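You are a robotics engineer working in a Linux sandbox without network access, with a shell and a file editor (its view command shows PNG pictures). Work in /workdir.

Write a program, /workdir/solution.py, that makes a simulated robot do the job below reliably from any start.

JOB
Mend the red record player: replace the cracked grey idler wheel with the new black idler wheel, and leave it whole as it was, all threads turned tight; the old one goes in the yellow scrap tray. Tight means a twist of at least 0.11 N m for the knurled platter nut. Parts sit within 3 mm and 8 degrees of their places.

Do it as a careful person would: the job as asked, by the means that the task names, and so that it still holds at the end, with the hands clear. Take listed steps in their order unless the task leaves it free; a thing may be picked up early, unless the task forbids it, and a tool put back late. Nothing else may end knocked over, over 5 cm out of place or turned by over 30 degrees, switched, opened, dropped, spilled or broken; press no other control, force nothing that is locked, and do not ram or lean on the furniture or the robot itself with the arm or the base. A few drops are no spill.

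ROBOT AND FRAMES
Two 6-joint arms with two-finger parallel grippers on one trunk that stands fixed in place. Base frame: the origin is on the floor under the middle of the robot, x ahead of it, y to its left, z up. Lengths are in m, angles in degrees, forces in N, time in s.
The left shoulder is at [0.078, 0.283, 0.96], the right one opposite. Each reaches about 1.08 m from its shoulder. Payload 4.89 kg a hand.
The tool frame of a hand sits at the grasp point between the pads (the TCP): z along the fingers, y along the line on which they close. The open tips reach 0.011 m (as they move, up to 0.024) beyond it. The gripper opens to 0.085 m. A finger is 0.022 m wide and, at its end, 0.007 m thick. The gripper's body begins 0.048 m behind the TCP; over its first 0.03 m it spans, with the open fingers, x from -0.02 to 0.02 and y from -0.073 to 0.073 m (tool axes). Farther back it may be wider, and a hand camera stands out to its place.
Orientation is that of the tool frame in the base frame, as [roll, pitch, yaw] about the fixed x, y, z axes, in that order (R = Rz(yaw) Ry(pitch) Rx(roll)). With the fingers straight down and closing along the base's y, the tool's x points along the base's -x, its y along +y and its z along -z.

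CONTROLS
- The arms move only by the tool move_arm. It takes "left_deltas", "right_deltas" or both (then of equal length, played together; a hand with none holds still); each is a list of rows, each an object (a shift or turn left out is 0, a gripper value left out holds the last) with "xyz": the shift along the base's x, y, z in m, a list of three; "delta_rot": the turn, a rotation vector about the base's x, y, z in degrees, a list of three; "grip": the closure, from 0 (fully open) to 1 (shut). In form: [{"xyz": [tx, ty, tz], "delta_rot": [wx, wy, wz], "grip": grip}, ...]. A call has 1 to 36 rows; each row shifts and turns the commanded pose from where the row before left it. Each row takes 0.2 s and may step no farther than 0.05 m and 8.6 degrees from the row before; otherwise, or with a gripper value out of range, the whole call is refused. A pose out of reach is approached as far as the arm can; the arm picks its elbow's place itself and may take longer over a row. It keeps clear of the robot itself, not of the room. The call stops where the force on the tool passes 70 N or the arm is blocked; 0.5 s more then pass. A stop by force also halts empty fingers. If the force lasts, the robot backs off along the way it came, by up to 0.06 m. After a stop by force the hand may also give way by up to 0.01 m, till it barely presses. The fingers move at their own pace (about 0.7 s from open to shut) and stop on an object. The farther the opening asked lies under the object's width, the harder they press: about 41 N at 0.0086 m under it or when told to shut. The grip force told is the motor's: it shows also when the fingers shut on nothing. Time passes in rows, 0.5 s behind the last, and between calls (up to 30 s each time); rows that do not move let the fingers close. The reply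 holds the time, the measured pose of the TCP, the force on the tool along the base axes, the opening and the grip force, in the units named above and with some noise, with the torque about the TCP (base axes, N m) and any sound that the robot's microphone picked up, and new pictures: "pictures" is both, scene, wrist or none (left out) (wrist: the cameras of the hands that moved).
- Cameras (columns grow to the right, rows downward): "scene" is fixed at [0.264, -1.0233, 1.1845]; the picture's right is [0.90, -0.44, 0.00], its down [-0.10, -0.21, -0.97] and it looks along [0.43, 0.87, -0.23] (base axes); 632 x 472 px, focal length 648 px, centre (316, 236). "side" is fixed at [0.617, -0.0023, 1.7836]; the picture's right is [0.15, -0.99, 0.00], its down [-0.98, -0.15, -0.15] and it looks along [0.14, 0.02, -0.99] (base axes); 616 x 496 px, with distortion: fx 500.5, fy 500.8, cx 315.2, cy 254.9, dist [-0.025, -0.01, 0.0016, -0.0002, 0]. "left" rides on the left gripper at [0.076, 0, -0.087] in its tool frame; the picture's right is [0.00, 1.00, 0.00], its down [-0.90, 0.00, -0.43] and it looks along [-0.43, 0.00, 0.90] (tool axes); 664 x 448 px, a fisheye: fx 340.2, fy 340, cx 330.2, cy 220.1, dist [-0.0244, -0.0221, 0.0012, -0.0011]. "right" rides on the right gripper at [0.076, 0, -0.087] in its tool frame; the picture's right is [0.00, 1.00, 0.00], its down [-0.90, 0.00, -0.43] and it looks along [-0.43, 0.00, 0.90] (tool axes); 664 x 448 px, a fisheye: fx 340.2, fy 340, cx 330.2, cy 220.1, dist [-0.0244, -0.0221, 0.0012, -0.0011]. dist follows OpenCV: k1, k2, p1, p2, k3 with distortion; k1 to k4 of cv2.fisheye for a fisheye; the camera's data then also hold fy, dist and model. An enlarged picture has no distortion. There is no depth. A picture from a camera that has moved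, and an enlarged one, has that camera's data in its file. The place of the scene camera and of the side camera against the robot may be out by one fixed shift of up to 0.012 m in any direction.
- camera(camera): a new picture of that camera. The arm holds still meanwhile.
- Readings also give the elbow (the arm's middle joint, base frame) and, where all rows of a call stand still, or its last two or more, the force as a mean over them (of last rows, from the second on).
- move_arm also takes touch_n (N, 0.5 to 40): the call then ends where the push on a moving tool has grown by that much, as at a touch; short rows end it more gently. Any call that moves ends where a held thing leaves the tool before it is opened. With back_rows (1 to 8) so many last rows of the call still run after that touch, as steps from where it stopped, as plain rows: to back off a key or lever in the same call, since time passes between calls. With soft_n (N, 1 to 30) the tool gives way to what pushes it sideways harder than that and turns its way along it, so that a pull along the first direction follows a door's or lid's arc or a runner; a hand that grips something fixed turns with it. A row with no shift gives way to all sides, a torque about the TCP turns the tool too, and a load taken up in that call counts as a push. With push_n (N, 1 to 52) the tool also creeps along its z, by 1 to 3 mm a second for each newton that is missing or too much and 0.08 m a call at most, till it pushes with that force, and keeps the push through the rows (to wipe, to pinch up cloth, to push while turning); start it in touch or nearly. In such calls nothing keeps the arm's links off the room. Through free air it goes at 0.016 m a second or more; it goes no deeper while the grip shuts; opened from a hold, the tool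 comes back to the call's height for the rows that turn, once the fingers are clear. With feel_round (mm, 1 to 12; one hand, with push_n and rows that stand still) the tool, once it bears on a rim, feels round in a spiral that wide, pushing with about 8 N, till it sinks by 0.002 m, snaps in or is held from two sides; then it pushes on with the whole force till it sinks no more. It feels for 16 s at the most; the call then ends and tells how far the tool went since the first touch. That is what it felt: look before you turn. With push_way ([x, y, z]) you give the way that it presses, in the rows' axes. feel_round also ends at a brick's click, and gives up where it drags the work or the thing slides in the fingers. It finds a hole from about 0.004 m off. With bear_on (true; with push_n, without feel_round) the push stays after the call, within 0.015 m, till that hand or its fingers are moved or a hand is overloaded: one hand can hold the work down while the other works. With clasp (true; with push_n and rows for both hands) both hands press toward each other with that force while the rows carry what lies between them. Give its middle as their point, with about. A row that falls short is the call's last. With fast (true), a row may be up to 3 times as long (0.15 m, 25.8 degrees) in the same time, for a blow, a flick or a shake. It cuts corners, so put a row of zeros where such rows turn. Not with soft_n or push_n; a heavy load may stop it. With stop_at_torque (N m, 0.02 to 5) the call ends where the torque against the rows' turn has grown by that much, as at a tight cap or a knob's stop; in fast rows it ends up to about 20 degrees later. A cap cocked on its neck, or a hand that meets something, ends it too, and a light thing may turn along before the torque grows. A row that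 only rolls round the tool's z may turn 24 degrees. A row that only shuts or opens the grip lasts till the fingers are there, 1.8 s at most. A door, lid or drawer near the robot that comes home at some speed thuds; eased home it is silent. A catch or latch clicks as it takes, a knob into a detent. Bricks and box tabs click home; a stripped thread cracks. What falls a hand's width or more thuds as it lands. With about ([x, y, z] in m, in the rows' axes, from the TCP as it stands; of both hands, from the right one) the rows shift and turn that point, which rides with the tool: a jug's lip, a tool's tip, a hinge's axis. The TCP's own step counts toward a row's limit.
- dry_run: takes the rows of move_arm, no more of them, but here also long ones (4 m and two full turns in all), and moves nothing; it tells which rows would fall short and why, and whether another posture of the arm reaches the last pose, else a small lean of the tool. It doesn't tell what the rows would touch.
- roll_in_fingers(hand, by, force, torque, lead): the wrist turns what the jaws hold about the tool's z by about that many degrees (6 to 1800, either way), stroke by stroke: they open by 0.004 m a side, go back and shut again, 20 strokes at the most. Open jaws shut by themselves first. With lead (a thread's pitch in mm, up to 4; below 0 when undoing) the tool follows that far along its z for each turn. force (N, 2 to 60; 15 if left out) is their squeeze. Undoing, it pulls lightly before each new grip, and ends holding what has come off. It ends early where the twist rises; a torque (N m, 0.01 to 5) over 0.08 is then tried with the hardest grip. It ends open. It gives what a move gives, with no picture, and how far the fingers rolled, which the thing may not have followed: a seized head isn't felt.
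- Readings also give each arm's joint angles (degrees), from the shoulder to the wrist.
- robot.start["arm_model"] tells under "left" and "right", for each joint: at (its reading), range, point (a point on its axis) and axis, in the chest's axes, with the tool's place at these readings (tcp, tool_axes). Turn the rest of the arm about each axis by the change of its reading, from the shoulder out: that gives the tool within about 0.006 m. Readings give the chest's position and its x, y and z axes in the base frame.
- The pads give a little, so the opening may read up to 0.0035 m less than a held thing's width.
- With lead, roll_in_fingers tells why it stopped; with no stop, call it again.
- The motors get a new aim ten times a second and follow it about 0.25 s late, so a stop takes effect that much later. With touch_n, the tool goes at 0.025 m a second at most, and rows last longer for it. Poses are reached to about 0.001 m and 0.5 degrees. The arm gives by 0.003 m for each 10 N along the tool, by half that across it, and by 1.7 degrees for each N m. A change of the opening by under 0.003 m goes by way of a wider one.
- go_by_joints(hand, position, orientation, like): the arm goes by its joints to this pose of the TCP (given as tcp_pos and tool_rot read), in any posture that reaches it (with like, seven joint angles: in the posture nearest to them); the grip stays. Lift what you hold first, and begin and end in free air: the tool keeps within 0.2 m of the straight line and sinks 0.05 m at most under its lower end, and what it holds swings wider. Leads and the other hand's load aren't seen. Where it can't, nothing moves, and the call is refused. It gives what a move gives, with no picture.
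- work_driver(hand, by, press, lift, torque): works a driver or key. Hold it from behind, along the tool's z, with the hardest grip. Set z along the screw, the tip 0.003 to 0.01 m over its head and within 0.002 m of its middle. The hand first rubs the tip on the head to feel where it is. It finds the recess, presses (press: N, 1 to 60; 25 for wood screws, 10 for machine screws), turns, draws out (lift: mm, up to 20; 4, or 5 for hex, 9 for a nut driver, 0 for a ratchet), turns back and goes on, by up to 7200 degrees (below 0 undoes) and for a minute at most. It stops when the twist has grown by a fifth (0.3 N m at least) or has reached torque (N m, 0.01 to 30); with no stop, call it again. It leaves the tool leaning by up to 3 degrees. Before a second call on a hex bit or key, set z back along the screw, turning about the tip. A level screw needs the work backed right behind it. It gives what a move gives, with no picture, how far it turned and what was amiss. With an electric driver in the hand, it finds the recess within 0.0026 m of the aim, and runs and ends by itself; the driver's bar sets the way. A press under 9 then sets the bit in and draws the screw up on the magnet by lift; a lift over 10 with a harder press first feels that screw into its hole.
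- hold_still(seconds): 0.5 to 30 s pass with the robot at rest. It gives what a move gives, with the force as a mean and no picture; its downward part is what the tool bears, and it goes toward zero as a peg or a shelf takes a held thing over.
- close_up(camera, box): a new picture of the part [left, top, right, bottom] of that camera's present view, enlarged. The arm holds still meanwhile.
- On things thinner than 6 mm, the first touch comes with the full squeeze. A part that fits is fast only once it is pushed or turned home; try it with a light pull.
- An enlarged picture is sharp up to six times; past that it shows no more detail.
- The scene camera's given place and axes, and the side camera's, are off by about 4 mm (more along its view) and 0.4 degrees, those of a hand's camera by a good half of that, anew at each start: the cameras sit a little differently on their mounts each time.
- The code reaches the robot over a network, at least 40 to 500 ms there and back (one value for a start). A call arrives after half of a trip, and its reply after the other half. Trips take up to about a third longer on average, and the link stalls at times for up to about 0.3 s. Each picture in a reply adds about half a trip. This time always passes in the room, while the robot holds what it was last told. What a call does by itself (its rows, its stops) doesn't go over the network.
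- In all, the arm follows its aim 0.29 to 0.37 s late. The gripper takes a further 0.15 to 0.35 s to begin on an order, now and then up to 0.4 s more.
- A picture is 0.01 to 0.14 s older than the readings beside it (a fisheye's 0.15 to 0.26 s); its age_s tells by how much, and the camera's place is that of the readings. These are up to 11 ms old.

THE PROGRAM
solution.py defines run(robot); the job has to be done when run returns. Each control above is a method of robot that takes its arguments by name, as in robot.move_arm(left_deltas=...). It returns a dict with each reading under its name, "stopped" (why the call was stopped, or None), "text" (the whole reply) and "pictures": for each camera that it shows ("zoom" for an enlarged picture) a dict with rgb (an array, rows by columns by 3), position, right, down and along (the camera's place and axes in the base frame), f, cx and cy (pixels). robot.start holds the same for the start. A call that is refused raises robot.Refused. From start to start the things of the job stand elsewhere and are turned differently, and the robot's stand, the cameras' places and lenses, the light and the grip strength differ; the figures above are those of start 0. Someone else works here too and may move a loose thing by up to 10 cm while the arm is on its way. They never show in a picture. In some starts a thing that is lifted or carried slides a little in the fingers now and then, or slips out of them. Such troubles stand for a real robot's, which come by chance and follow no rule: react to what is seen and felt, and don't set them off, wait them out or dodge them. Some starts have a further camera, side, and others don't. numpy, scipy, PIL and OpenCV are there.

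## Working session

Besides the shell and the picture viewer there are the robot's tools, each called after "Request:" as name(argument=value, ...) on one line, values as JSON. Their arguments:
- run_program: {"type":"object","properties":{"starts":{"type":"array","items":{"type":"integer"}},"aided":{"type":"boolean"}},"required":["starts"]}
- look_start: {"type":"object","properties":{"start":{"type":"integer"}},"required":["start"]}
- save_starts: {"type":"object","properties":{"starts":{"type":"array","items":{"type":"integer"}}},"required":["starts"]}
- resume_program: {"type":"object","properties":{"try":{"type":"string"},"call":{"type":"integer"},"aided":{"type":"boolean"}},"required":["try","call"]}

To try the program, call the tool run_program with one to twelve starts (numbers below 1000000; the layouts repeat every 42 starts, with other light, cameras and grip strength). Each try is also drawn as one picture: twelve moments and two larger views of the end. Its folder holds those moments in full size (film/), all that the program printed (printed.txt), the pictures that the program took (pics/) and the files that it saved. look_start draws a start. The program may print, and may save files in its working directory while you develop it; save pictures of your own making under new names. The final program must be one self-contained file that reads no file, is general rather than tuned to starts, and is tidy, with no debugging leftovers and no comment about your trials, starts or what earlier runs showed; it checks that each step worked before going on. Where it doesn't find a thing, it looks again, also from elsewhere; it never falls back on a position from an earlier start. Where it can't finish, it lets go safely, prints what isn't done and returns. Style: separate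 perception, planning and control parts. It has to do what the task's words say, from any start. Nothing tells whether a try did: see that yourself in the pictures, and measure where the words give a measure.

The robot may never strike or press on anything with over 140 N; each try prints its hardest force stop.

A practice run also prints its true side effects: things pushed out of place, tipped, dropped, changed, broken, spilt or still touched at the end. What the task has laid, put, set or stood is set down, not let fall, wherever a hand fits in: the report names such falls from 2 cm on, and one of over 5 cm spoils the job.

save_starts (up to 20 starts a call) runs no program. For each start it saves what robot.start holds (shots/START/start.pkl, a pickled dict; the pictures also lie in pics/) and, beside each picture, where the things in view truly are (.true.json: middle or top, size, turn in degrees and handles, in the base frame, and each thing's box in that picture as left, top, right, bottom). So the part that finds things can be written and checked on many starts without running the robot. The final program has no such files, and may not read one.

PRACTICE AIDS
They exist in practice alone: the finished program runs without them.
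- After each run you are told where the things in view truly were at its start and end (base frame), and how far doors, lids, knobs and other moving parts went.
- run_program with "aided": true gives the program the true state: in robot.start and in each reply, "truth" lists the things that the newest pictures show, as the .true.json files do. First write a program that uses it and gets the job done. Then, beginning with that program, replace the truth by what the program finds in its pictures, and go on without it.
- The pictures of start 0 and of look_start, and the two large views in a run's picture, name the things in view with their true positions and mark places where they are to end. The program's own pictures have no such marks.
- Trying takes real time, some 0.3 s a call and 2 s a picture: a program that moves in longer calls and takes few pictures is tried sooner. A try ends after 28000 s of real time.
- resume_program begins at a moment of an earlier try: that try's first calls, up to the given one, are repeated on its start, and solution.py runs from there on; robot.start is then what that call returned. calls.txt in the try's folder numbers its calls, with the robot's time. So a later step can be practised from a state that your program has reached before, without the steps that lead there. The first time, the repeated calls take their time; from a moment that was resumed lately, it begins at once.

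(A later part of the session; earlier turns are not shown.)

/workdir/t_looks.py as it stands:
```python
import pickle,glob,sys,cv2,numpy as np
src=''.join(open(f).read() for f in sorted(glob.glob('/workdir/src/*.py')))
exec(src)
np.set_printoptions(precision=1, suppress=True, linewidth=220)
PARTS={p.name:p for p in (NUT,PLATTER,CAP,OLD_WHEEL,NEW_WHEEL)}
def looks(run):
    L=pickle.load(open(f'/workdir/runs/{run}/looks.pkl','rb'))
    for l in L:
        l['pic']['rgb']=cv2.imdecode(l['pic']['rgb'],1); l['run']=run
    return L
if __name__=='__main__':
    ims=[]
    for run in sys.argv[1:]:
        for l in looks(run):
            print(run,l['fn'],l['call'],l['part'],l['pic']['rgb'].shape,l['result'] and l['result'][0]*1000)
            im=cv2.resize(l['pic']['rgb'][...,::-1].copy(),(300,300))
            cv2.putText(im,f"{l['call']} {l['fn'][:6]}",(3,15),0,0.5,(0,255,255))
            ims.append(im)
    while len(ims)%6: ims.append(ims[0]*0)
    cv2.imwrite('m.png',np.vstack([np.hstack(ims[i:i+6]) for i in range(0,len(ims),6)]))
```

```bash
cd /workdir && cat src/60_job.py; cat hook.py inject.py
```

```text
# =============================================================================
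# The job
# =============================================================================

ATTEMPTS = 6
REST = {'left': Frame(np.array([0.58, 0.48, 0.98]), FINGERS_DOWN),
        'right': Frame(np.array([0.58, -0.46, 0.98]), FINGERS_DOWN)}
SURVEY = (('right', (0.90, -0.12)), ('right', (0.76, -0.06)), ('left', (0.78, 0.52)), ('left', (0.80, 0.22)))
STROKE = 288.0                          # a whole number of the nut's flats
STROKE_LEAD = THREAD_PITCH * STROKE / 360
SNUG_TORQUE, TIGHT_TORQUE = 0.10, 0.27  # the second is well over the 0.11 N m asked for


class Mender:
    """The steps of the repair. Each one checks its outcome and raises Trouble if it is wrong."""

    def __init__(self, robot):
        self.left, self.right = Arm(robot, 'left'), Arm(robot, 'right')
        self.bench = Bench()
        self.free_strokes = 0

    # ---- Getting about

    def travel(self, arm, goal, gap=None, pause=0):
        if goal is None:
            raise Trouble(f'the {arm.side} hand has no way to get there')
        other = self.right if arm is self.left else self.left
        if goal is not REST[arm.side] and abs(other.frame.position[1] - goal.position[1]) < 0.45:
            self.rest(other)
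        points = hand_points(max(arm.gap, gap or 0.0))
        if arm.part:
            points = np.vstack([points, underside_points(arm.part, arm.hold)])
        arm.move(*plan_route(self.bench, arm.aim, goal, points), gap=gap, pause=pause)

    def rest(self, arm):
        if np.linalg.norm(arm.frame.position - REST[arm.side].position) > 0.02:
            self.travel(arm, REST[arm.side])

    # ---- Looking

    def note(self, arm, picture):
        view = View(picture, arm.trim)
        self.bench.bare |= bare_bench(view, self.bench.grid)
        return view

    def look_at(self, arm, target, distance):
        self.travel(arm, plan_view(arm.side, target, distance), None if arm.part else FULL_OPENING, pause=2)
        return self.note(arm, arm.picture())

    def views_around(self, near):
        """Pictures of the bench, from the place given outward, each by the hand that suits it."""
        for target in plan_search(self.bench, near):
            arm = self.left if target[1] > 0.0 else self.right
            if plan_view(arm.side, target, 0.30):
                yield arm, self.look_at(arm, target, 0.30)

    def identify(self, arm, view, part, heights):
        """The pose of a part if it is in the picture that this hand has just taken, or None."""
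        for guess in spot_candidates(view, part, heights, self.bench.may_hold_part)[:3]:
            pose = recognise_part(arm.close_up(guess.top, part.width / 2 + 0.015), arm.trim, part, guess)
            if pose:
                return pose
        return None

    def survey(self):
        """Find the free bench, the tray, the new wheel and the player."""
        bench = self.bench
        for arm in (self.left, self.right):
            self.note(arm, arm.first_view.picture)
        for side, place in SURVEY:
            arm = self.left if side == 'left' else self.right
            view = self.look_at(arm, at_height(place, bench.level), 0.34)
            if side == 'right':
                bench.tray = find_tray(view, bench.level) or bench.tray
            if side == 'right' and NEW_WHEEL not in bench.places:
                pose = self.identify(arm, view, NEW_WHEEL, [bench.level + NEW_WHEEL.height + BOARD_HEIGHT / 2])
                if pose:
                    bench.places[NEW_WHEEL] = pose
        for arm, view in chain([(arm, view)], self.views_around(at_height(SURVEY[-1][1], 0.0))):
            hubs = spot_candidates(view, PLATTER, [bench.level + PLATTER.seat], bench.may_hold_part)
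            if hubs:
                bench.player = Layout(hubs[0].top, find_player_yaw(view, hubs[0].top, bench.level))
                bench.places.update({part: bench.seat(part) for part in (NUT, PLATTER, CAP, OLD_WHEEL)})
                return
        raise Trouble('the record player is not in sight')

    def gauge(self):
        """Feel the height of the nut, then fit its place and the left camera's mount to pictures of it."""
        arm, bench = self.left, self.bench

        def over(pose, yaw):
            return backed_off(frame_for(planned_hold(NUT), pose, yaw))

        nut = bench.seat(NUT)
        self.travel(arm, over(nut, 0.0).shifted(0.01 * UP), NUT.width + FINGER_ROOM, pause=2)
        nut = follow_part(arm.close_up(nut.top, 0.036), arm.trim, NUT, nut, 0.02, 0.008, 0.0)
        if nut is None:
            raise Trouble('the platter nut is not in sight')
        arm.move(Frame(nut.top + (tip_reach(0.0) + 0.016) * UP, FINGERS_DOWN), gap=0.0, pause=4)
        if not arm.touch(-0.028 * UP, 3.0):
            raise Trouble('the platter nut was not felt')
        nut = Pose(at_height(nut.top, arm.frame.position[2] - tip_reach(0.0)))
        bench.level = nut.top[2] - NUT.seat
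        arm.move(over(nut, 0.0), gap=NUT.width + FINGER_ROOM, pause=3)
        pictures = [arm.close_up(nut.top, 0.026)]
        for turn in (STROKE / 2 - 36, 36 - STROKE):
            arm.send(roll_rows(turn, 22) + [STILL] * 2)
            pictures.append(arm.close_up(nut.top, 0.026))
        nut, support, trim = calibrate_camera(pictures, arm.trim, NUT, nut, 0.0, 0.0)
        if support < 0.5:
            raise Trouble('the pictures of the platter nut do not agree')
        arm.trim, bench.player.origin = trim, nut.top
        bench.places.update({part: bench.seat(part) for part in (NUT, PLATTER, CAP, OLD_WHEEL)})

    def align_right_camera(self):
        """Correct the right camera's place so that it sees the nut where the left hand found it."""
        arm, nut = self.right, self.bench.seat(NUT)
        self.travel(arm, plan_view(arm.side, nut.top, 0.20), pause=2)
        picture = arm.close_up(nut.top, 0.030)
        seen = follow_part(picture, arm.trim, NUT, nut, 0.015, 0.008, 0.0)
        if seen is None:
            raise Trouble('the right camera does not see the platter nut')
        arm.trim = arm.trim + np.append((nut.top - seen.top) @ View(picture).axes, np.zeros(3))

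    def search(self, part):
        bench = self.bench
        near = bench.last_seen.get(part, at_height(SURVEY[0][1], 0.0))
        heights = [bench.level + support + part.height for support in (BOARD_HEIGHT / 2, DECK_HEIGHT + 0.005)]
        if part is NUT:
            heights.append(bench.level + NUT.seat - 0.005)
        for arm, view in self.views_around(near):
            pose = self.identify(arm, view, part, heights)
            if pose:
                bench.places[part] = pose
                return
        raise Trouble(f'the {part.name} is not in sight')

    def look_closely(self, arm, part, expected):
        """The pose of a part that lies in front of the fingers, near where it is expected, or None."""
        picture = arm.close_up(expected.top, part.width / 2 + 0.014)
        seen = follow_part(picture, arm.trim, part, expected, 0.012, 0.003, 6.0)
        return seen and self.bench.resting(part, seen, View(picture, arm.trim).position)

    def check_hold(self, arm):
        """See whether the held part has slid in the fingers, and go by where it is now."""
        expected = arm.held_pose
        picture = arm.close_up(expected.top, arm.part.width / 2 + 0.012)
        seen = find_held_part(picture, arm.trim, arm.part, expected, arm.frame.rotation.apply([0.0, 1.0, 0.0]))
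        if seen is None:
            raise Trouble(f'the {arm.part.name} is no longer held squarely')
        arm.hold = arm.frame.to_tool(seen)

    # ---- Taking hold

    def approach(self, arm, part, plan):
        """Bring the open fingers round a part, after a last look at it; gives its pose."""
        bench = self.bench
        for _ in range(3):
            expected = bench.places[part]
            grasp = plan(expected)
            if grasp is None:
                bench.false_alarms.append(expected.top)
                bench.forget(part, bench.last_seen.get(part, expected.top))
                raise Trouble(f'the {part.name} lies where no hand can take it')
            self.travel(arm, backed_off(grasp), part.width + FINGER_ROOM, pause=2)
            pose = self.look_closely(arm, part, expected)
            if pose is None:
                bench.forget(part, expected.top)
                raise Trouble(f'the {part.name} is not where it was')
            bench.places[part] = pose
            if np.linalg.norm(pose.top - expected.top) < 0.008 and angle_between(pose.axis, expected.axis) < 8:
                break
        grasp = plan(pose)
        if grasp is None:
            raise Trouble(f'the fingers have no room round the {part.name}')
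        arm.move(backed_off(grasp), backed_off(grasp, part.bite + 0.004))
        way = grasp.position - arm.aim.position
        if arm.touch(way, 4.0, 0.0025):
            arm.move(backed_off(arm.frame, 0.003))
            if (grasp.position - arm.frame.position) @ unit(way) > part.bite - 0.002:
                raise Trouble(f'the fingers met something beside the {part.name}')
        return pose

    def pick(self, arm, part, plan):
        pose = self.approach(arm, part, plan)
        arm.grasp(part, pose)
        del self.bench.places[part]
        if self.bench.is_on_seat(part, pose):
            self.note_post(part, pose)
            if part is NUT:
                self.unscrew()
            if arm.touch((part.entry + 0.008) * UP, 25.0, 0.004):
                raise Trouble(f'the {part.name} does not come off')

    def note_post(self, part, pose):
        """Correct the player's turn by a part that is seen on the idler pin."""
        bench = self.bench
        if part in (CAP, OLD_WHEEL):
            bench.pin = pose.top
            bench.player.yaw = bearing(pose.top - bench.player.origin) - bearing(IDLER_PIN)

    def left_grasp(self, part, pose):
        if part is NUT and self.bench.is_on_seat(part, pose):
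            return frame_for(planned_hold(NUT), pose, -STROKE / 2)
        return plan_grasp(self.bench, 'left', part, pose, [0], self.bench.work_yaw)

    def bring_within_reach(self, part):
        """Find a part and, if the left hand cannot take it, let the right one set it down nearer."""
        if part not in self.bench.places:
            self.search(part)
        if self.left_grasp(part, self.bench.places[part]) is None:
            self.pick(self.right, part, lambda pose: plan_fetch(self.bench, part, pose))
            self.park(self.right)

    def take(self, part):
        self.bring_within_reach(part)
        self.pick(self.left, part, lambda pose: self.left_grasp(part, pose))

    # ---- Letting go

    def set_down(self, arm, goal):
        """Lower the held part until it rests, then let go."""
        part = arm.part
        self.travel(arm, goal and goal.shifted(0.012 * UP))
        if not arm.touch(-0.018 * UP, part.weight + 3.0) or arm.frame.position[2] > goal.position[2] + 0.009:
            self.bench.rule_out(arm.held_pose.top, part.radius)
            raise Trouble(f'the {part.name} found no level rest')
        floor = goal.to_base(arm.hold)
        lying = at_height(arm.held_pose.top, floor.top[2] - top_above_support(part, floor.axis) + part.height)
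        arm.release()
        self.bench.places[part] = Pose(lying)
        arm.move(arm.aim.shifted(HOVER * UP))

    def park(self, arm):
        self.set_down(arm, plan_parking(self.bench, arm.side, arm.part, arm.hold, arm.frame.position))

    def lower_onto_post(self, yaw, play):
        """Feed the held part onto its pin or spindle until it is no more than the play above its seat."""
        arm, part = self.left, self.left.part
        seat = self.bench.seat(part)
        self.travel(arm, frame_for(arm.hold, seat.shifted((part.entry + 0.010) * UP), yaw), pause=2)
        self.check_hold(arm)
        arm.move(frame_for(arm.hold, seat.shifted((part.entry + 0.003) * UP), yaw))

        def height():
            return arm.held_pose.top[2] - seat.top[2]

        for _ in range(5):
            before = height()
            arm.touch(-(before + 0.007) * UP, part.weight + 4.0)
            if height() < -0.0045:
                raise Trouble(f'the {part.name} missed its place')
            if height() < play:
                return
            if before - height() < 0.0005:
                arm.send([STILL] * 5, push_n=10.0, feel_round=4.0)
        raise Trouble(f'the {part.name} does not go on')

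    def snap_on(self):
        arm = self.left
        for force in (13.0, 22.0):
            if not arm.heard('snap'):
                arm.touch(-0.012 * UP, force, 0.001)
        if not arm.heard('snap'):
            raise Trouble('the idler cap did not snap on')

    def confirm_seated(self, part):
        """Let go, lift the hand and see that the part sits where it belongs."""
        arm, bench = self.left, self.bench
        seat = bench.places[part] = bench.seat(part)
        arm.release()
        arm.move(arm.aim.shifted(HOVER * UP), pause=2)
        pose = self.look_closely(arm, part, seat)
        if pose is None:
            bench.forget(part, seat.top)
        else:
            bench.places[part] = pose
        if pose is None or np.linalg.norm(pose.top - seat.top) > 0.003 or pose.tilt > 6:
            raise Trouble(f'the {part.name} is not seen on its seat')

    # ---- The nut

    def regrip_nut(self, top, yaw):
        """Open, turn the wrist back to a yaw and take the nut again."""
        arm = self.left
        pose = Pose(at_height(self.bench.seat(NUT).top, top))
        goal = frame_for(planned_hold(NUT), pose, yaw)
        arm.part = None
        arm.send([grip_row(NUT.width + 0.010)] + roll_rows(yaw - yaw_and_axis(arm.aim.rotation)[0], 23))
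        arm.move(goal)
        arm.grasp(NUT, pose)

    def nut_is_free(self):
        return not self.left.touch(0.006 * UP, 3.0, 0.001)

    def unscrew(self):
        arm = self.left
        top = arm.held_pose.top[2]
        highest = self.bench.seat(NUT).top[2] + NUT.entry
        if top > highest - 0.003 and self.nut_is_free():
            return
        for strokes in range(1, 16):
            arm.send([row(1.5 * STROKE_LEAD * UP)] + roll_rows(STROKE, 21))
            top = min(top + STROKE_LEAD, highest)
            if self.nut_is_free():
                self.free_strokes = max(self.free_strokes, strokes - 3)
                return
            self.regrip_nut(top, -STROKE / 2)
        raise Trouble('the platter nut does not come off')

    def start_nut(self):
        """Set the nut on the spindle and turn it until the thread holds it."""
        arm = self.left
        self.take(NUT)
        self.lower_onto_post(STROKE / 2, NUT.entry + 0.002)
        arm.send(roll_rows(-STROKE, 12), push_n=5.0, stop_at_torque=0.2)
        arm.send([row(0.001 * UP), STILL])
        if self.nut_is_free():
            raise Trouble('the thread of the platter nut did not catch')

    def tighten_nut(self):
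        arm = self.left
        seat = self.bench.seat(NUT).top[2]
        for stroke in range(1, 16):
            self.regrip_nut(max(seat, seat + NUT.entry - (stroke + 1) * STROKE_LEAD), STROKE / 2)
            rows = roll_rows(-STROKE, 21 if stroke < self.free_strokes else 8)
            if arm.send(rows, stop_at_torque=SNUG_TORQUE) and self.nip_up(seat):
                return self.confirm_seated(NUT)
        raise Trouble('the platter nut does not get tight')

    def nip_up(self, seat):
        """Turn on in small steps; tells whether the twist has reached the tight torque."""
        arm = self.left
        if yaw_and_axis(arm.aim.rotation)[0] < -70:
            self.regrip_nut(seat, 0.0)
        for _ in range(45):
            arm.send(roll_rows(-1.5, 1.5))
            if arm.read('wrist_torque')[2] >= TIGHT_TORQUE:
                return True
        return False

    # ---- The steps

    def take_off(self, part):
        self.take(part)
        self.park(self.left)

    def locate_tray(self):
        bench = self.bench
        near = bench.tray.origin if bench.tray else at_height(SURVEY[1][1], 0.0)
        for _, view in self.views_around(near):
            tray = find_tray(view, bench.level)
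            if tray:
                bench.tray = tray
                return
        raise Trouble('the scrap tray is not in sight')

    def scrap_old_wheel(self):
        arm, bench = self.left, self.bench
        if bench.tray is None:
            self.locate_tray()
        self.take(OLD_WHEEL)
        bench.tray = find_tray(self.look_at(arm, bench.tray.origin, 0.21), bench.level) or bench.tray
        self.set_down(arm, plan_scrapping(bench, arm.side, OLD_WHEEL, arm.hold))
        view = self.look_at(arm, bench.tray.origin, 0.24)
        bench.tray = find_tray(view, bench.level)
        pose = self.look_closely(arm, OLD_WHEEL, bench.places[OLD_WHEEL])
        if not (bench.tray and pose and bench.is_in_tray(pose.top)):
            raise Trouble('the grey idler wheel is not seen in the scrap tray')

    def put_on(self, part):
        self.take(part)
        self.lower_onto_post(self.bench.work_yaw, 0.0035)
        if part is CAP:
            self.snap_on()
        self.confirm_seated(part)

    def steps(self):
        return (('find the things on the bench', self.survey),
                ('measure the record player', self.gauge),
                ('align the right camera', self.align_right_camera),
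                ('bring the black idler wheel near', lambda: self.bring_within_reach(NEW_WHEEL)),
                ('take off the platter nut', lambda: self.take_off(NUT)),
                ('take off the platter', lambda: self.take_off(PLATTER)),
                ('take off the idler cap', lambda: self.take_off(CAP)),
                ('lay the grey idler wheel in the scrap tray', self.scrap_old_wheel),
                ('put on the black idler wheel', lambda: self.put_on(NEW_WHEEL)),
                ('press on the idler cap', lambda: self.put_on(CAP)),
                ('put on the platter', lambda: self.put_on(PLATTER)),
                ('start the platter nut on its thread', self.start_nut),
                ('turn the platter nut tight', self.tighten_nut))

    def free_hands(self):
        """After trouble: note a dropped part as lost, and stand a held one on the bench."""
        for arm in (self.left, self.right):
            part = arm.part
            if part and arm.gap < part.width - 0.006:
                self.bench.forget(part, arm.held_pose.top)
                arm.release()
            elif part and arm.touch((part.entry + 0.008) * UP, 12.0, 0.002):
                self.bench.places[part] = arm.held_pose
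                arm.release()
            elif part:
                self.park(arm)
            if arm.frame.position[2] < self.bench.level + 0.15:
                if arm.gap > 0.005 and arm.read('grasp_force') > 5:
                    arm.release()
                arm.move(arm.aim.shifted(0.02 * UP))

    def attempt(self, step):
        """Run a step until it works; gives the last trouble if it never does."""
        trouble = None
        for _ in range(ATTEMPTS):
            try:
                if trouble:
                    self.free_hands()
                step()
                return None
            except Trouble as error:
                trouble = error
        return trouble

    def let_go(self):
        """Lower whatever could not be stood on the bench until it rests on something, and open the hand."""
        for arm in (self.left, self.right):
            if arm.part:
                any(arm.touch(-0.05 * UP, arm.part.weight + 3.0) for _ in range(6))
                arm.release()
                arm.move(arm.aim.shifted(HOVER * UP))

    def withdraw(self):
        self.rest(self.left)
        self.rest(self.right)


def run(robot):
    mender = Mender(robot)
    steps = mender.steps()
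    for index, (_, step) in enumerate(steps):
        trouble = mender.attempt(step)
        if trouble:
            mender.attempt(mender.free_hands)
            mender.attempt(mender.let_go)
            print(f'Stopped: {trouble}. Not done: ' + '; '.join(name for name, _ in steps[index:]) + '.')
            break
    mender.attempt(mender.withdraw)


# ---- development logging ----
import traceback as _tb, time as _time
np.set_printoptions(precision=1, suppress=True, linewidth=220)
_log = open('log.txt', 'w')
_depth = [0]
_calls = [0]
def _p(*a): print(' ' * _depth[0] + ' '.join(str(x) for x in a), file=_log, flush=True)
def _s(v):
    if isinstance(v, Part): return v.name
    if isinstance(v, Arm): return v.side
    if isinstance(v, Pose): return 'P%s t%.1f' % (v.top * 1000, v.tilt)
    if isinstance(v, Frame):
        y, a = yaw_and_axis(v.rotation); return 'F%s y%.0f t%.0f' % (v.position * 1000, y, angle_between(a, UP))
    if isinstance(v, Layout): return 'L%s y%.1f' % (v.origin * 1000, v.yaw)
    if isinstance(v, np.ndarray): return str(v * 1000)
    if isinstance(v, float): return '%.4g' % v
    if isinstance(v, (list, tuple)): return '[' + ', '.join(_s(x) for x in v[:3]) + ']'
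    if isinstance(v, (dict, View, Bench)) or callable(v): return '.'
    return str(v)
def _wrap(f, name, skip, enter=True):
    def g(*a, **k):
        if enter: _p('>', name, *[_s(x) for x in a[skip:]])
        _depth[0] += 1
        try:
            r = f(*a, **k)
        except Trouble as e:
            if not getattr(e, 'told', 0): _p('!! TROUBLE', e, '@call', _calls[0]); e.told = 1
            raise
        finally:
            _depth[0] -= 1
        if r is not None or not enter: _p('=', name, _s(r))
        return r
    return g
for _n, _f in list(vars(Mender).items()):
    if callable(_f) and _n not in ('__init__', 'travel', 'rest', 'note', 'views_around', 'steps', 'left_grasp', 'attempt', 'regrip_nut', 'nut_is_free'):
        setattr(Mender, _n, _wrap(_f, _n, 1))
_al = Mender.align_right_camera
def _al2(self):
    _al(self); _p('right trim', _s(self.right.trim))
Mender.align_right_camera = _al2
_looks = []
_truth = [None]
def _keep(f, name):
    def g(picture, trim, part, expected, *a):
        r = f(picture, trim, part, expected, *a)
        _looks.append(dict(fn=name, call=_calls[0], part=part.name, trim=trim, expected=(expected.top, expected.axis), args=a, result=r and (r.top, r.axis), truth=_truth[0],
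                           pic={**picture, 'rgb': cv2.imencode('.jpg', picture['rgb'], [1, 97])[1]}))
        import pickle; pickle.dump(_looks, open('looks.pkl', 'wb'))
        return r
    return g
for _n in ('follow_part', 'recognise_part', 'find_held_part'):
    globals()[_n] = _keep(globals()[_n], _n)
for _n in ('follow_part', 'recognise_part', 'find_held_part', 'calibrate_camera', 'find_tray', 'find_player_yaw', 'spot_candidates'):
    globals()[_n] = _wrap(globals()[_n], _n, 9, False)
_fit = fit_pose
def fit_pose(*a, **k):
    r = _fit(*a, **k); _p('. fit', _s(r[0]), 'support %.2f' % r[1]); return r
class _Robot:
    def __init__(s, robot): s._r = robot; s.start = robot.start; s.Refused = robot.Refused
    def __getattr__(s, name):
        def g(**k):
            r = getattr(s._r, name)(**k); _calls[0] += 1
            if name == 'move_arm':
                h = 'left' if 'left_deltas' in k else 'right'
                fr = Frame(np.array(r[h + '_tcp_pos']), Rotation.from_euler('xyz', r[h + '_tool_rot'], degrees=True))
                extra = [l for l in r['text'].split('\n') if not l.startswith(('left_', 'right_', 'chest', 't:', 'left joints', 'right joints', 'stopped'))]
                _p('#%d t%.0f' % (_calls[0], r['t']), h[0], len(k[h + '_deltas']), {a: b for a, b in k.items() if 'deltas' not in a} or '', _s(fr),
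                   'f', r[h + '_contact_force'], 'tz', r[h + '_wrist_torque'][2], 'gap %.1f' % (r[h + '_finger_gap'] * 1000), (r['stopped'] or '')[:90], ' | '.join(extra)[:200])
            else:
                _p('#%d' % _calls[0], name, k); _truth[0] = r.get('truth')
                for t in r.get('truth') or []:
                    if name == 'close_up' and any(n in t['name'] for n in ('nut', 'platter', 'wheel', 'cap')) and abs(View(r['pictures']['zoom']).project(np.array(t['centre'])) - 330).max() < 330:
                        _p('   T', t['name'], t.get('centre'), t.get('foot_top_z'))
            return r
        return g
_run = run
def run(robot):
    try:
        _run(_Robot(robot))
    except Exception:
        _p(_tb.format_exc()); raise
    _p('cpu', _time.process_time())


# ---- practice only: let parts go in mid-carry ----
_rng = [None]; _seen = {}
_send0 = Arm.send
def _send(self, rows, **o):
    if _rng[0] is None: _rng[0] = np.random.default_rng(int(abs(self.robot.start['left_contact_force'][0] * 1e3 + self.robot.start['pictures']['left']['rgb'].sum())) + SEED)
    r = _rng[0]
    if self.part and not o and len(rows) >= 7 and sum(np.linalg.norm(x.get('xyz', 0)) for x in rows) > 0.06 and _seen.get(self.part.name, 0) < LIMIT.get(self.part.name, 0) and r.random() < P_DROP:
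        _seen[self.part.name] = _seen.get(self.part.name, 0) + 1
        k = int(r.integers(1, len(rows) - 4)); rows = [dict(x) for x in rows[:k + 3]]
        rows[k].update(grip_row(self.part.width + 0.012))
        part = self.part; self.part = None; _send0(self, rows); self.part = part
        _p('INJECT', part.name, _s(self.held_pose))
        if 1:
            t = self.robot.camera(camera='scene').get('truth') or []
            for x in t:
                if x['name'].endswith({'platter': 'record platter', 'platter nut': 'nut', 'idler cap': 'cap'}.get(part.name, part.name)): _p('   LANDED', x['name'], x.get('centre'), x.get('foot_top_z'))
        return _send0(self, [grip_row(0.0)])
    return _send0(self, rows, **o)
Arm.send = _send
```

```bash
cd /workdir && ls runs | tail -12 && cat t_show.py show.sh && grep -n "TROUBLE\|INJECT\|LANDED" runs/024_start42/log.txt runs/024_start43/log.txt | cut -c1-220
```

```text
023_start29
023_start31
023_start44
023_start58
024_start42
024_start43
024_start45
024_start46
024_start47
024_start48
024_start49
024_start50
from t_looks import *
ims=[]
for a in sys.argv[1:]:
    run,c=a.split(':')
    l=[l for l in looks(run) if l['call']==int(c)][-1]
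    v=View(l['pic'],l['trim']); im=l['pic']['rgb'][...,::-1].copy()
    for p,col in ((l['expected'],(255,0,0)),(l['result'],(0,0,255))):
        if p is None: continue
        p=Pose(*p)
        for r in PARTS[l['part']].rings:
            for q in v.project(p.top-r.depth*p.axis+r.radius*ring_directions(v,p,r,24)): cv2.circle(im,tuple(np.round(q).astype(int)),3,col,-1)
    im=cv2.resize(im,(440,440),interpolation=cv2.INTER_AREA); cv2.putText(im,a,(3,15),0,0.5,(0,255,255)); ims.append(im)
n=min(4,len(ims))
while len(ims)%n: ims.append(ims[0]*0)
cv2.imwrite('m.png',np.vstack([np.hstack(ims[i:i+n]) for i in range(0,len(ims),n)]))
show () 
{ 
    awk -v a="#$2 " -v b="#$3 " 'index($0,a){p=1} p{print} index($0,b){exit}' runs/$1/log.txt | grep -v '\. fit' | sed 's/stopped in row/stop/; s/(left hand): //; s/the force on the tool changed by as much as was asked.*arm back.//; s/; the commanded pose is now the[a-z ]*//; s/the force on the tool changed by as much as was asked; the/F/' | cut -c1-${4:-230}
}
runs/024_start42/log.txt:86:   INJECT black idler wheel P[ 827.8 -223.9  757.1] t0.1
runs/024_start42/log.txt:88:      LANDED black idler wheel [0.901, -0.223, 0.734] [0.73, 0.739]
runs/024_start42/log.txt:90:   !! TROUBLE the black idler wheel slipped out of the fingers @call 32
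runs/024_start42/log.txt:385:  INJECT platter P[725.9 552.2 875.7] t0.2
runs/024_start42/log.txt:387:     LANDED record platter [0.724, 0.552, 0.748] [0.73, 0.767]
runs/024_start42/log.txt:389:  !! TROUBLE the platter slipped out of the fingers @call 165
runs/024_start42/log.txt:466:  INJECT platter nut P[747.5 276.3 853.7] t0.3
runs/024_start42/log.txt:468:     LANDED knurled platter nut [0.706, 0.322, 0.736] [0.73, 0.743]
runs/024_start42/log.txt:470:  !! TROUBLE the platter nut slipped out of the fingers @call 189
runs/024_start42/log.txt:531: !! TROUBLE the fingers did not shut on the platter nut @call 211
runs/024_start42/log.txt:539: !! TROUBLE the fingers did not shut on the platter nut @call 216
runs/024_start42/log.txt:547: !! TROUBLE the fingers did not shut on the platter nut @call 221
runs/024_start42/log.txt:555: !! TROUBLE the fingers did not shut on the platter nut @call 226
runs/024_start42/log.txt:563: !! TROUBLE the fingers did not shut on the platter nut @call 231
runs/024_start42/log.txt:571: !! TROUBLE the fingers did not shut on the platter nut @call 236
runs/024_start43/log.txt:199:   INJECT idler cap P[720.5 315.3 816.5] t0.2
runs/024_start43/log.txt:201:      LANDED white idler cap [0.759, 0.296, 0.783] [0.778, 0.788]
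runs/024_start43/log.txt:203:   !! TROUBLE the idler cap slipped out of the fingers @call 100
runs/024_start43/log.txt:240:   !! TROUBLE the fingers did not shut on the idler cap @call 111
runs/024_start43/log.txt:259:   !! TROUBLE the fingers did not shut on the idler cap @call 118
runs/024_start43/log.txt:278:   !! TROUBLE the fingers did not shut on the idler cap @call 125
runs/024_start43/log.txt:297:   !! TROUBLE the fingers did not shut on the idler cap @call 132
runs/024_start43/log.txt:316:   !! TROUBLE the fingers did not shut on the idler cap @call 139
```

```bash
cd /workdir && . ./show.sh; show 024_start43 100 112; echo; show 024_start42 189 212
```

```text
   #100 t227 l 1  F[721.3 314.7 834.2] y-31 t0 f [0.0, -0.6, 0.0] tz 0.05 gap 0.2  
   !! TROUBLE the idler cap slipped out of the fingers @call 100
> free_hands
 #101 t228 l 1  F[721.3 314.8 834.2] y-31 t0 f [-0.3, 0.3, -0.5] tz 0.02 gap 13.7  
 #102 t229 l 2  F[722.  314.3 855.2] y-31 t0 f [0.2, 0.7, 0.4] tz 0.01 gap 13.7  
> take_off idler cap
 > take idler cap
  > bring_within_reach idler cap
   > search idler cap
    > look_at left [720.5 315.2 729.7] 0.3
     #103 t232 l 8  F[738.1 312.3 937.1] y-9 t0 f [-0.1, 0.3, 0.7] tz 0.02 gap 84.9  
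     #104 camera {'camera': 'left'}
    = look_at .
    > identify left . idler cap [0.7442, 0.7907]
     = spot_candidates [P[736.7 245.4 790.7] t0.0, P[1009.9   61.9  744.2] t0.0, P[830.9 260.9 744.2] t0.0]
     #105 close_up {'camera': 'left', 'box': [211, 157, 273, 218]}
     = recognise_part P[728.1 255.5 819.8] t7.7
    = identify P[728.1 255.5 819.8] t7.7
  > pick left idler cap .
   > approach left idler cap .
    #106 t237 l 9  F[726.8 262.8 872.1] y-31 t8 f [-0.2, -0.5, -0.1] tz -0.01 gap 29.4  
    > look_closely left idler cap P[728.1 255.5 819.8] t7.7
     #107 close_up {'camera': 'left', 'box': [285, 193, 379, 287]}
     = follow_part P[725.  257.1 817.5] t3.4
    = look_closely P[725.  257.1 817.5] t0.0
    #108 t239 l 4  F[725.2 257.  846.2] y-32 t0 f [0.0, 0.3, -0.8] tz 0.0 gap 29.4  
    #109 t241 l 5 {'touch_n': 4.0} F[724.6 257.1 833.5] y-32 t0 f [0.6, 0.1, 0.6] tz 0.0 gap 29.4  
   = approach P[725.  257.1 817.5] t0.0
   #110 t243 l 2  F[724.3 257.  833.7] y-32 t0 f [-1.1, 0.2, -0.3] tz 0.04 gap 0.0  
   #111 t244 l 1  F[724.4 257.  833.8] y-32 t0 f [-0.8, 0.5, 1.0] tz 0.01 gap 30.2  
   !! TROUBLE the fingers did not shut on the idler cap @call 111
> free_hands
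 #112 t245 l 2  F[724.2 257.2 853.8] y-32 t0 f [-0.2, -0.1, -0.5] tz 0.0 gap 30.2  

  #189 t416 l 1  F[747.5 276.7 868. ] y96 t0 f [0.0, 0.4, -0.1] tz -0.01 gap 0.0  
  !! TROUBLE the platter nut slipped out of the fingers @call 189
> free_hands
 #190 t418 l 1  F[747.5 276.7 868. ] y96 t0 f [0.2, -0.3, -0.4] tz -0.01 gap 13.9  
 #191 t419 l 2  F[746.8 276.2 887.3] y96 t0 f [-0.6, -0.7, 0.8] tz 0.02 gap 13.9  
> start_nut
 > take platter nut
  > bring_within_reach platter nut
   > search platter nut
    > look_at left [747.5 276.4 729.8] 0.3
     #192 t424 l 20  F[764.9 273.1 936.8] y-12 t0 f [1.0, 0.7, -0.8] tz -0.01 gap 84.8  
     #193 camera {'camera': 'left'}
    = look_at .
    > identify left . platter nut [0.7473, 0.7938, 0.8298]
     = spot_candidates [P[705.6 322.4 747.3] t0.0, P[816.6  71.4 747.3] t0.0, P[848.6  21.4 747.3] t0.0]
     #194 close_up {'camera': 'left', 'box': [340, 44, 408, 112]}
        T knurled platter nut [0.706, 0.322, 0.736] [0.73, 0.743]
     = recognise_part P[706.7 323.7 738.4] t7.6
    = identify P[706.7 323.7 738.4] t7.6
  > pick left platter nut .
   > approach left platter nut .
    #195 t430 l 15  F[710.9 329.5 787.1] y-38 t8 f [-0.1, 0.1, -0.7] tz 0.01 gap 39.6  
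    > look_closely left platter nut P[706.7 323.7 738.4] t7.6
     #196 close_up {'camera': 'left', 'box': [267, 182, 385, 300]}
        T knurled platter nut [0.706, 0.322, 0.736] [0.73, 0.743]
     = follow_part P[707.1 322.6 738.8] t6.3
    = look_closely P[707.1 322.6 738.8] t6.3
    #197 t437 l 26  F[707.6 325.6 765.2] y112 t6 f [0.0, -1.0, 0.2] tz 0.0 gap 39.6  
    #198 t439 l 6 {'touch_n': 4.0} F[707.9 323.5 754.1] y112 t6 f [0.1, -0.2, 0.7] tz -0.03 gap 39.6 stop 6 F c 
    #199 t440 l 2  F[708.8 324.2 757.1] y112 t6 f [0.2, 0.0, 0.3] tz -0.05 gap 39.6  
   = approach P[707.1 322.6 738.8] t6.3
   #200 t442 l 2  F[708.8 324.2 757.1] y112 t6 f [-0.5, -1.1, 0.6] tz -0.01 gap 24.7  
 > lower_onto_post 144 0.01
  #201 t447 l 18  F[799.4 222.6 870.5] y144 t0 f [-0.2, -0.1, -0.8] tz 0.04 gap 24.7  
  > check_hold left
   #202 close_up {'camera': 'left', 'box': [262, 218, 392, 348]}
      T record platter [0.797, 0.222, 0.802] [0.784, 0.821]
      T knurled platter nut [0.798, 0.223, 0.85] [0.842, 0.858]
   = find_held_part P[797.7 225.6 849.9] t8.1
  #203 t449 l 5  F[797.2 221.7 867. ] y144 t8 f [0.3, 0.6, -0.6] tz 0.0 gap 24.7  
  #204 t452 l 13 {'touch_n': 4.0} F[797.4 222.1 857.2] y144 t8 f [0.9, 0.7, 0.8] tz 0.01 gap 24.7 stop 10 F  
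 #205 t458 l 24 {'push_n': 5.0, 'stop_at_torque': 0.2} F[796.3 221.  849.1] y-144 t8 f [-3.2, -3.0, 4.8] tz 0.02 gap 24.7  
 #206 t459 l 2  F[796.2 221.2 849.1] y-144 t8 f [-2.1, -3.3, 4.7] tz -0.01 gap 24.7  
 #207 t461 l 6 {'touch_n': 3.0} F[796.2 221.4 849.2] y-144 t8 f [-2.2, -1.7, 0.1] tz -0.01 gap 24.7 stop 4 F c 
> tighten_nut
 #208 t465 l 14  F[796.4 221.9 849.4] y144 t8 f [-0.1, -0.5, 0.1] tz 0.04 gap 35.9  
 #209 t467 l 5  F[798.1 223.6 855.3] y144 t0 f [-0.1, 0.2, -0.1] tz -0.01 gap 35.9  
 #210 t469 l 2  F[797.5 222.3 855.5] y144 t0 f [-2.3, -2.4, 1.2] tz 0.02 gap 16.1  
 #211 t470 l 1  F[797.7 223.7 855.5] y144 t1 f [0.4, 0.6, 1.1] tz 0.02 gap 39.7  
 !! TROUBLE the fingers did not shut on the platter nut @call 211
> free_hands
 #212 t471 l 2  F[798.6 224.5 874.1] y144 t0 f [1.1, 1.1, 0.8] tz 0.01 gap 39.7  
```

```bash
cd /workdir && python t_show.py 024_start43:105 024_start43:107 024_start42:194 024_start42:196 024_start42:202; cat runs/024_start42/*.txt | grep -i -v "^#\|^ \|^>" | head -40; ls runs/024_start42
```

```text
1 2.9 s move_arm
2 6.3 s move_arm
3 6.6 s camera
4 7.8 s close_up
5 11.1 s move_arm
6 11.4 s camera
7 14.4 s move_arm
8 14.7 s camera
9 18.4 s move_arm
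10 21.6 s move_arm
11 21.9 s camera
12 24.9 s move_arm
13 25.1 s close_up
14 27.5 s move_arm
15 30.2 s move_arm
16 32.1 s move_arm
17 32.4 s close_up
18 34.8 s move_arm
19 35.2 s close_up
20 39.0 s move_arm
21 39.2 s close_up
22 45.2 s move_arm
23 50.1 s move_arm
24 50.4 s close_up
25 55.9 s move_arm
26 56.1 s close_up
27 59.2 s move_arm
28 61.0 s move_arm
29 63.5 s move_arm
30 66.1 s move_arm
31 66.5 s camera
32 68.6 s move_arm
33 70.0 s move_arm
34 71.3 s move_arm
35 74.1 s move_arm
36 74.3 s camera
37 76.0 s close_up
38 79.8 s move_arm
39 80.1 s close_up
40 82.5 s move_arm
calls.txt
film
film.png
log.txt
looks.pkl
pics
printed.txt
solution.py
```

View /workdir/m.png

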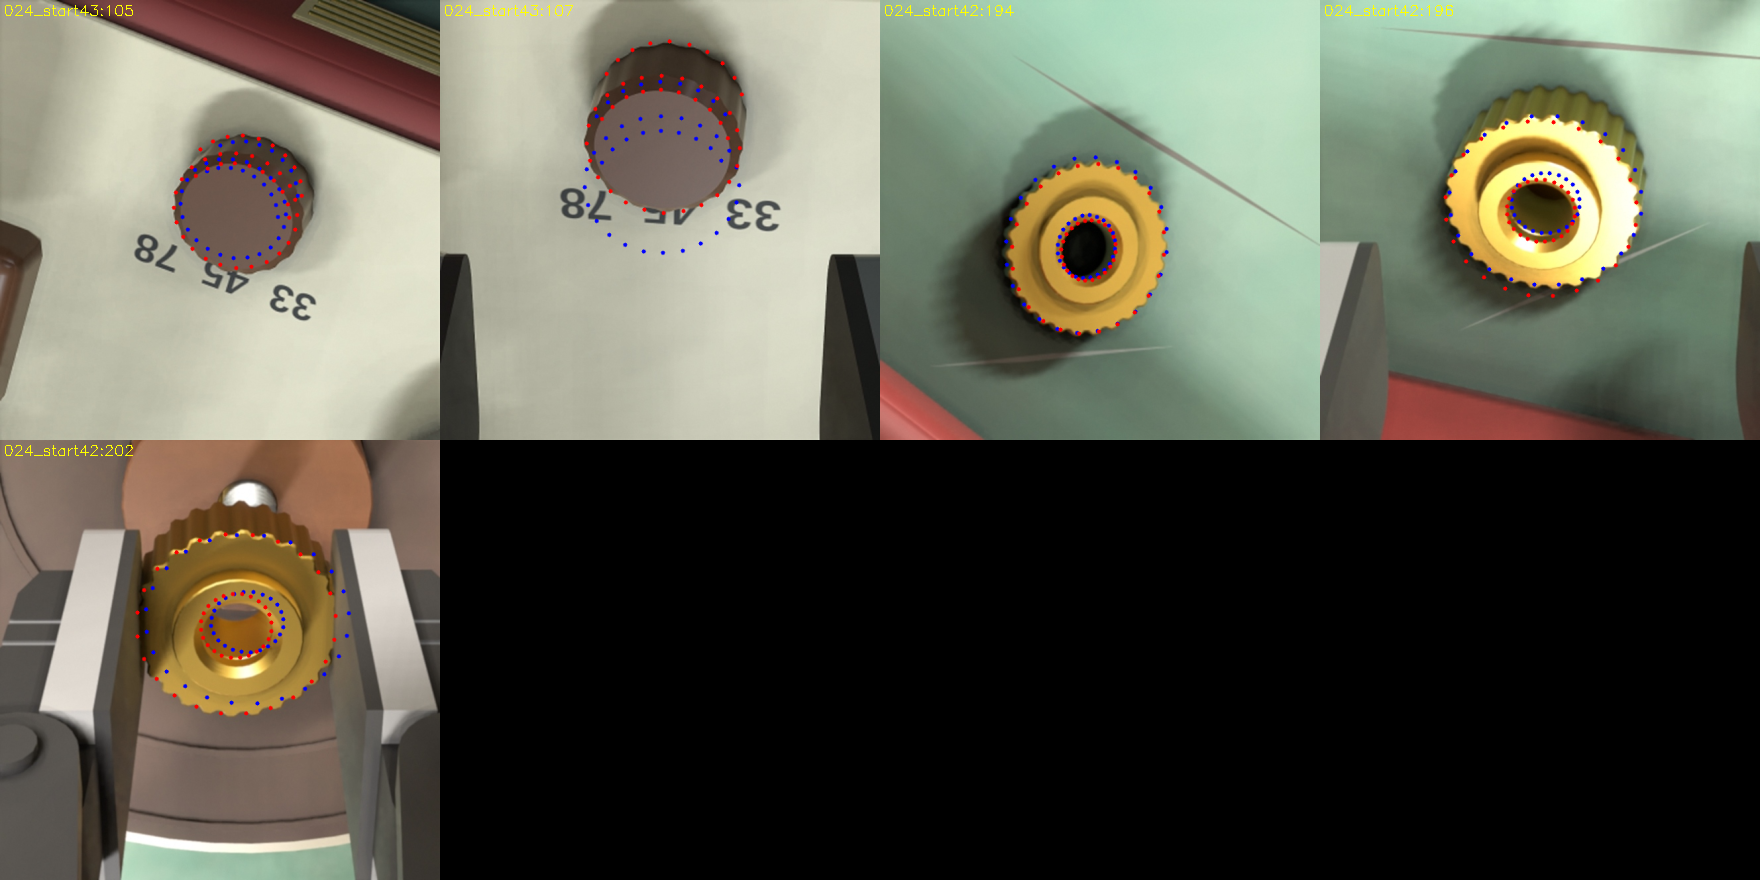

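```bash
cd /workdir && for d in runs/0{1,2}*; do case $d in *024_*) continue;; esac; [ -f $d/log.txt ] && grep -H "TROUBLE" $d/log.txt | sed 's/runs\///; s/\/log.txt: */ /' ; done | cut -c1-140; ls runs | wc -l; echo; grep -h "INJECT\|LANDED" runs/024_*/log.txt | sed 's/^ *//' | paste - - | cut -c1-160 | sort -k2,3 | head -60
```

```text
016_start0 !! TROUBLE the black idler wheel missed its place @call 126
016_start0 !! TROUBLE the black idler wheel missed its place @call 144
016_start0 !! TROUBLE the black idler wheel missed its place @call 162
016_start0 !! TROUBLE the black idler wheel missed its place @call 180
016_start0 !! TROUBLE the black idler wheel missed its place @call 198
016_start16 !! TROUBLE the platter slipped out of the fingers @call 85
016_start16 !! TROUBLE the black idler wheel is no longer held squarely @call 131
016_start16 !! TROUBLE the black idler wheel is no longer held squarely @call 144
016_start16 !! TROUBLE the black idler wheel is not where it was @call 152
016_start16 !! TROUBLE the black idler wheel is no longer held squarely @call 163
016_start16 !! TROUBLE the black idler wheel is no longer held squarely @call 176
016_start5 !! TROUBLE the idler cap does not go on @call 144
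016_start5 !! TROUBLE the left hand has no way to get there @call 145
016_start5 !! TROUBLE the left hand has no way to get there @call 146
016_start5 !! TROUBLE the left hand has no way to get there @call 147
016_start5 !! TROUBLE the left hand has no way to get there @call 148
016_start5 !! TROUBLE the left hand has no way to get there @call 149
016_start5 !! TROUBLE the left hand has no way to get there @call 150
016_start5 !! TROUBLE the left hand has no way to get there @call 151
016_start5 !! TROUBLE the left hand has no way to get there @call 152
016_start5 !! TROUBLE the left hand has no way to get there @call 153
018_start16 !! TROUBLE the left arm fell short of its goal @call 140
018_start16 !! TROUBLE the right hand has no way to get there @call 146
018_start16 !! TROUBLE the right hand has no way to get there @call 146
018_start16 !! TROUBLE the right hand has no way to get there @call 146
018_start16 !! TROUBLE the right hand has no way to get there @call 146
018_start5 !! TROUBLE the right arm fell short of its goal @call 32
018_start5 !! TROUBLE the left arm fell short of its goal @call 138
018_start5 !! TROUBLE the right hand has no way to get there @call 143
018_start5 !! TROUBLE the right hand has no way to get there @call 143
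018_start5 !! TROUBLE the right hand has no way to get there @call 143
018_start5 !! TROUBLE the right hand has no way to get there @call 143
020_start10 !! TROUBLE the fingers did not shut on the black idler wheel @call 27
020_start10 !! TROUBLE the right arm was stopped on its way @call 28
020_start10 !! TROUBLE the fingers did not shut on the black idler wheel @call 34
020_start10 !! TROUBLE the black idler wheel is not where it was @call 37
020_start10 !! TROUBLE the fingers did not shut on the black idler wheel @call 46
020_start10 !! TROUBLE the right arm was stopped on its way @call 47
020_start16 !! TROUBLE the platter nut slipped out of the fingers @call 76
021_start0 !! TROUBLE the idler cap did not snap on @call 139
021_start21 !! TROUBLE the idler cap did not snap on @call 144
021_start21 !! TROUBLE the idler cap did not snap on @call 164
021_start21 !! TROUBLE the idler cap did not snap on @call 181
021_start21 !! TROUBLE the idler cap is not seen on its seat @call 200
021_start21 !! TROUBLE the fingers did not shut on the idler cap @call 207
021_start30 !! TROUBLE the platter missed its place @call 150
021_start6 !! TROUBLE the platter missed its place @call 153
022_start12 !! TROUBLE the black idler wheel is not where it was @call 26
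022_start15 !! TROUBLE the grey idler wheel slipped out of the fingers @call 107
022_start7 !! TROUBLE the platter nut is not where it was @call 156
022_start8 !! TROUBLE the platter slipped out of the fingers @call 147
023_start19 !! TROUBLE the platter nut is not where it was @call 155
023_start22 !! TROUBLE the platter is not where it was @call 144
023_start29 !! TROUBLE the platter nut slipped out of the fingers @call 77
023_start29 !! TROUBLE the left arm was stopped on its way @call 78
023_start29 !! TROUBLE the platter is not where it was @call 161
023_start31 !! TROUBLE the platter slipped out of the fingers @call 148
023_start44 !! TROUBLE the platter nut slipped out of the fingers @call 78
70

INJECT black idler wheel P[ 799.9 -114.1  765.1] t1.1	LANDED black idler wheel [0.815, -0.165, 0.734] [0.73, 0.739]
INJECT black idler wheel P[ 820.3 -184.3  762.9] t12.3	LANDED black idler wheel [0.835, -0.234, 0.741] [0.729, 0.753]
INJECT black idler wheel P[ 827.8 -223.9  757.1] t0.1	LANDED black idler wheel [0.901, -0.223, 0.734] [0.73, 0.739]
INJECT black idler wheel P[ 872.5 -203.5  776.1] t0.2	LANDED black idler wheel [0.896, -0.249, 0.743] [0.73, 0.755]
INJECT black idler wheel P[778.  -29.5 847.4] t0.1	LANDED black idler wheel [0.774, -0.035, 0.734] [0.73, 0.739]
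INJECT black idler wheel P[806.5 -53.8 848.6] t0.2	LANDED black idler wheel [0.809, -0.061, 0.734] [0.73, 0.739]
INJECT black idler wheel P[807.3 -60.4 844.3] t0.4	LANDED black idler wheel [0.808, -0.06, 0.734] [0.73, 0.739]
INJECT black idler wheel P[810.4  90.9 848.2] t0.1	LANDED black idler wheel [0.8, 0.054, 0.788] [0.776, 0.799]
INJECT black idler wheel P[821.1 -73.6 794.6] t0.3	LANDED black idler wheel [0.869, -0.101, 0.743] [0.739, 0.748]
INJECT black idler wheel P[845.5 -36.5 757.3] t0.1	LANDED black idler wheel [0.867, -0.023, 0.734] [0.73, 0.739]
INJECT black idler wheel P[850.6 -33.2 760.1] t0.1	LANDED black idler wheel [0.89, -0.017, 0.734] [0.73, 0.739]
INJECT black idler wheel P[856.4 -13.2 847. ] t0.2	LANDED black idler wheel [0.856, -0.013, 0.734] [0.73, 0.739]
INJECT black idler wheel P[857.5 -12.6 848.2] t0.3	LANDED black idler wheel [0.858, -0.013, 0.734] [0.73, 0.739]
INJECT grey idler wheel P[ 697.8 -204.4  794.2] t1.2	LANDED cracked grey idler wheel [0.705, -0.209, 0.738] [0.734, 0.743]
INJECT grey idler wheel P[ 753.  -147.4  852. ] t4.4	LANDED cracked grey idler wheel [0.771, -0.05, 0.739] [0.729, 0.75]
INJECT grey idler wheel P[748.9 -40.4 846.8] t0.4	LANDED cracked grey idler wheel [0.767, 0.013, 0.752] [0.727, 0.777]
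INJECT grey idler wheel P[777.5 -57.6 852.6] t3.7	LANDED cracked grey idler wheel [0.787, 0.009, 0.734] [0.73, 0.739]
INJECT grey idler wheel P[797.1  15.2 850.4] t2.9	LANDED cracked grey idler wheel [0.805, 0.059, 0.782] [0.778, 0.787]
INJECT grey idler wheel P[847.2  93.9 850.4] t0.7	LANDED cracked grey idler wheel [0.852, 0.119, 0.798] [0.782, 0.814]
INJECT idler cap P[667.6 143.7 796.8] t0.2	LANDED white idler cap [0.673, 0.184, 0.735] [0.73, 0.74]
INJECT idler cap P[676.4 175.3 817.2] t0.3	LANDED white idler cap [0.653, 0.181, 0.735] [0.73, 0.74]
INJECT idler cap P[712.4  25.2 818.1] t0.2	LANDED white idler cap [0.713, 0.008, 0.735] [0.73, 0.74]
INJECT idler cap P[713.1  25.1 811.7] t0.2	LANDED white idler cap [0.72, 0.023, 0.735] [0.73, 0.74]
INJECT idler cap P[720.5 315.3 816.5] t0.2	LANDED white idler cap [0.759, 0.296, 0.783] [0.778, 0.788]
INJECT idler cap P[725.7 357.5 798.4] t0.1	LANDED white idler cap [0.727, 0.357, 0.735] [0.73, 0.74]
INJECT idler cap P[725.8 360.1 796.7] t0.2	LANDED white idler cap [0.728, 0.36, 0.735] [0.73, 0.74]
INJECT idler cap P[750.5  71.8 812. ] t0.0	LANDED white idler cap [0.758, 0.076, 0.735] [0.73, 0.74]
LANDED knurled brass nut [0.885, 0.34, 0.387] [0.381, 0.394]	LANDED knurled brass nut [0.885, 0.395, 0.387] [0.381, 0.394]
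INJECT platter P[725.9 552.2 875.7] t0.2	LANDED record platter [0.724, 0.552, 0.748] [0.73, 0.767]
INJECT platter P[726.1 373.5 870.4] t0.2	LANDED record platter [0.729, 0.371, 0.748] [0.73, 0.767]
INJECT platter P[797.4 200.9 876.7] t0.1	LANDED record platter [0.82, 0.155, 0.802] [0.784, 0.821]
INJECT platter P[826.9 257.5 876.5] t0.2	LANDED record platter [0.845, 0.331, 0.778] [0.721, 0.835]
INJECT platter P[854.4 296.7 876.6] t0.0	LANDED record platter [0.855, 0.294, 0.784] [0.73, 0.838]
INJECT platter P[870.8 407.6 875.4] t0.1	LANDED record platter [0.87, 0.405, 0.748] [0.73, 0.767]
INJECT platter P[896.  354.7 876.2] t0.4	LANDED record platter [0.911, 0.399, 0.777] [0.729, 0.825]
INJECT platter nut P[698.3  75.  852.7] t0.1	LANDED knurled platter nut [0.691, 0.07, 0.736] [0.73, 0.743]
INJECT platter nut P[714.3 299.2 770. ] t0.1	LANDED knurled platter nut [0.716, 0.3, 0.736] [0.73, 0.743]
INJECT platter nut P[725.6 296.4 853.9] t0.1	LANDED knurled platter nut [0.737, 0.294, 0.736] [0.73, 0.743]
INJECT platter nut P[730.   96.4 856.7] t0.3	LANDED knurled platter nut [0.696, 0.07, 0.736] [0.73, 0.743]
INJECT platter nut P[747.5 276.3 853.7] t0.3	LANDED knurled platter nut [0.706, 0.322, 0.736] [0.73, 0.743]
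INJECT platter nut P[767.9 138.8 853.3] t0.3	LANDED knurled platter nut [0.747, 0.127, 0.813] [0.807, 0.82]
INJECT platter nut P[803.6 155.5 853.1] t0.1	LANDED knurled platter nut [0.793, 0.154, 0.832] [0.816, 0.847]
INJECT platter nut P[810.2 206.7 852. ] t0.3	LANDED knurled platter nut [0.805, 0.228, 0.817] [0.801, 0.833]
```

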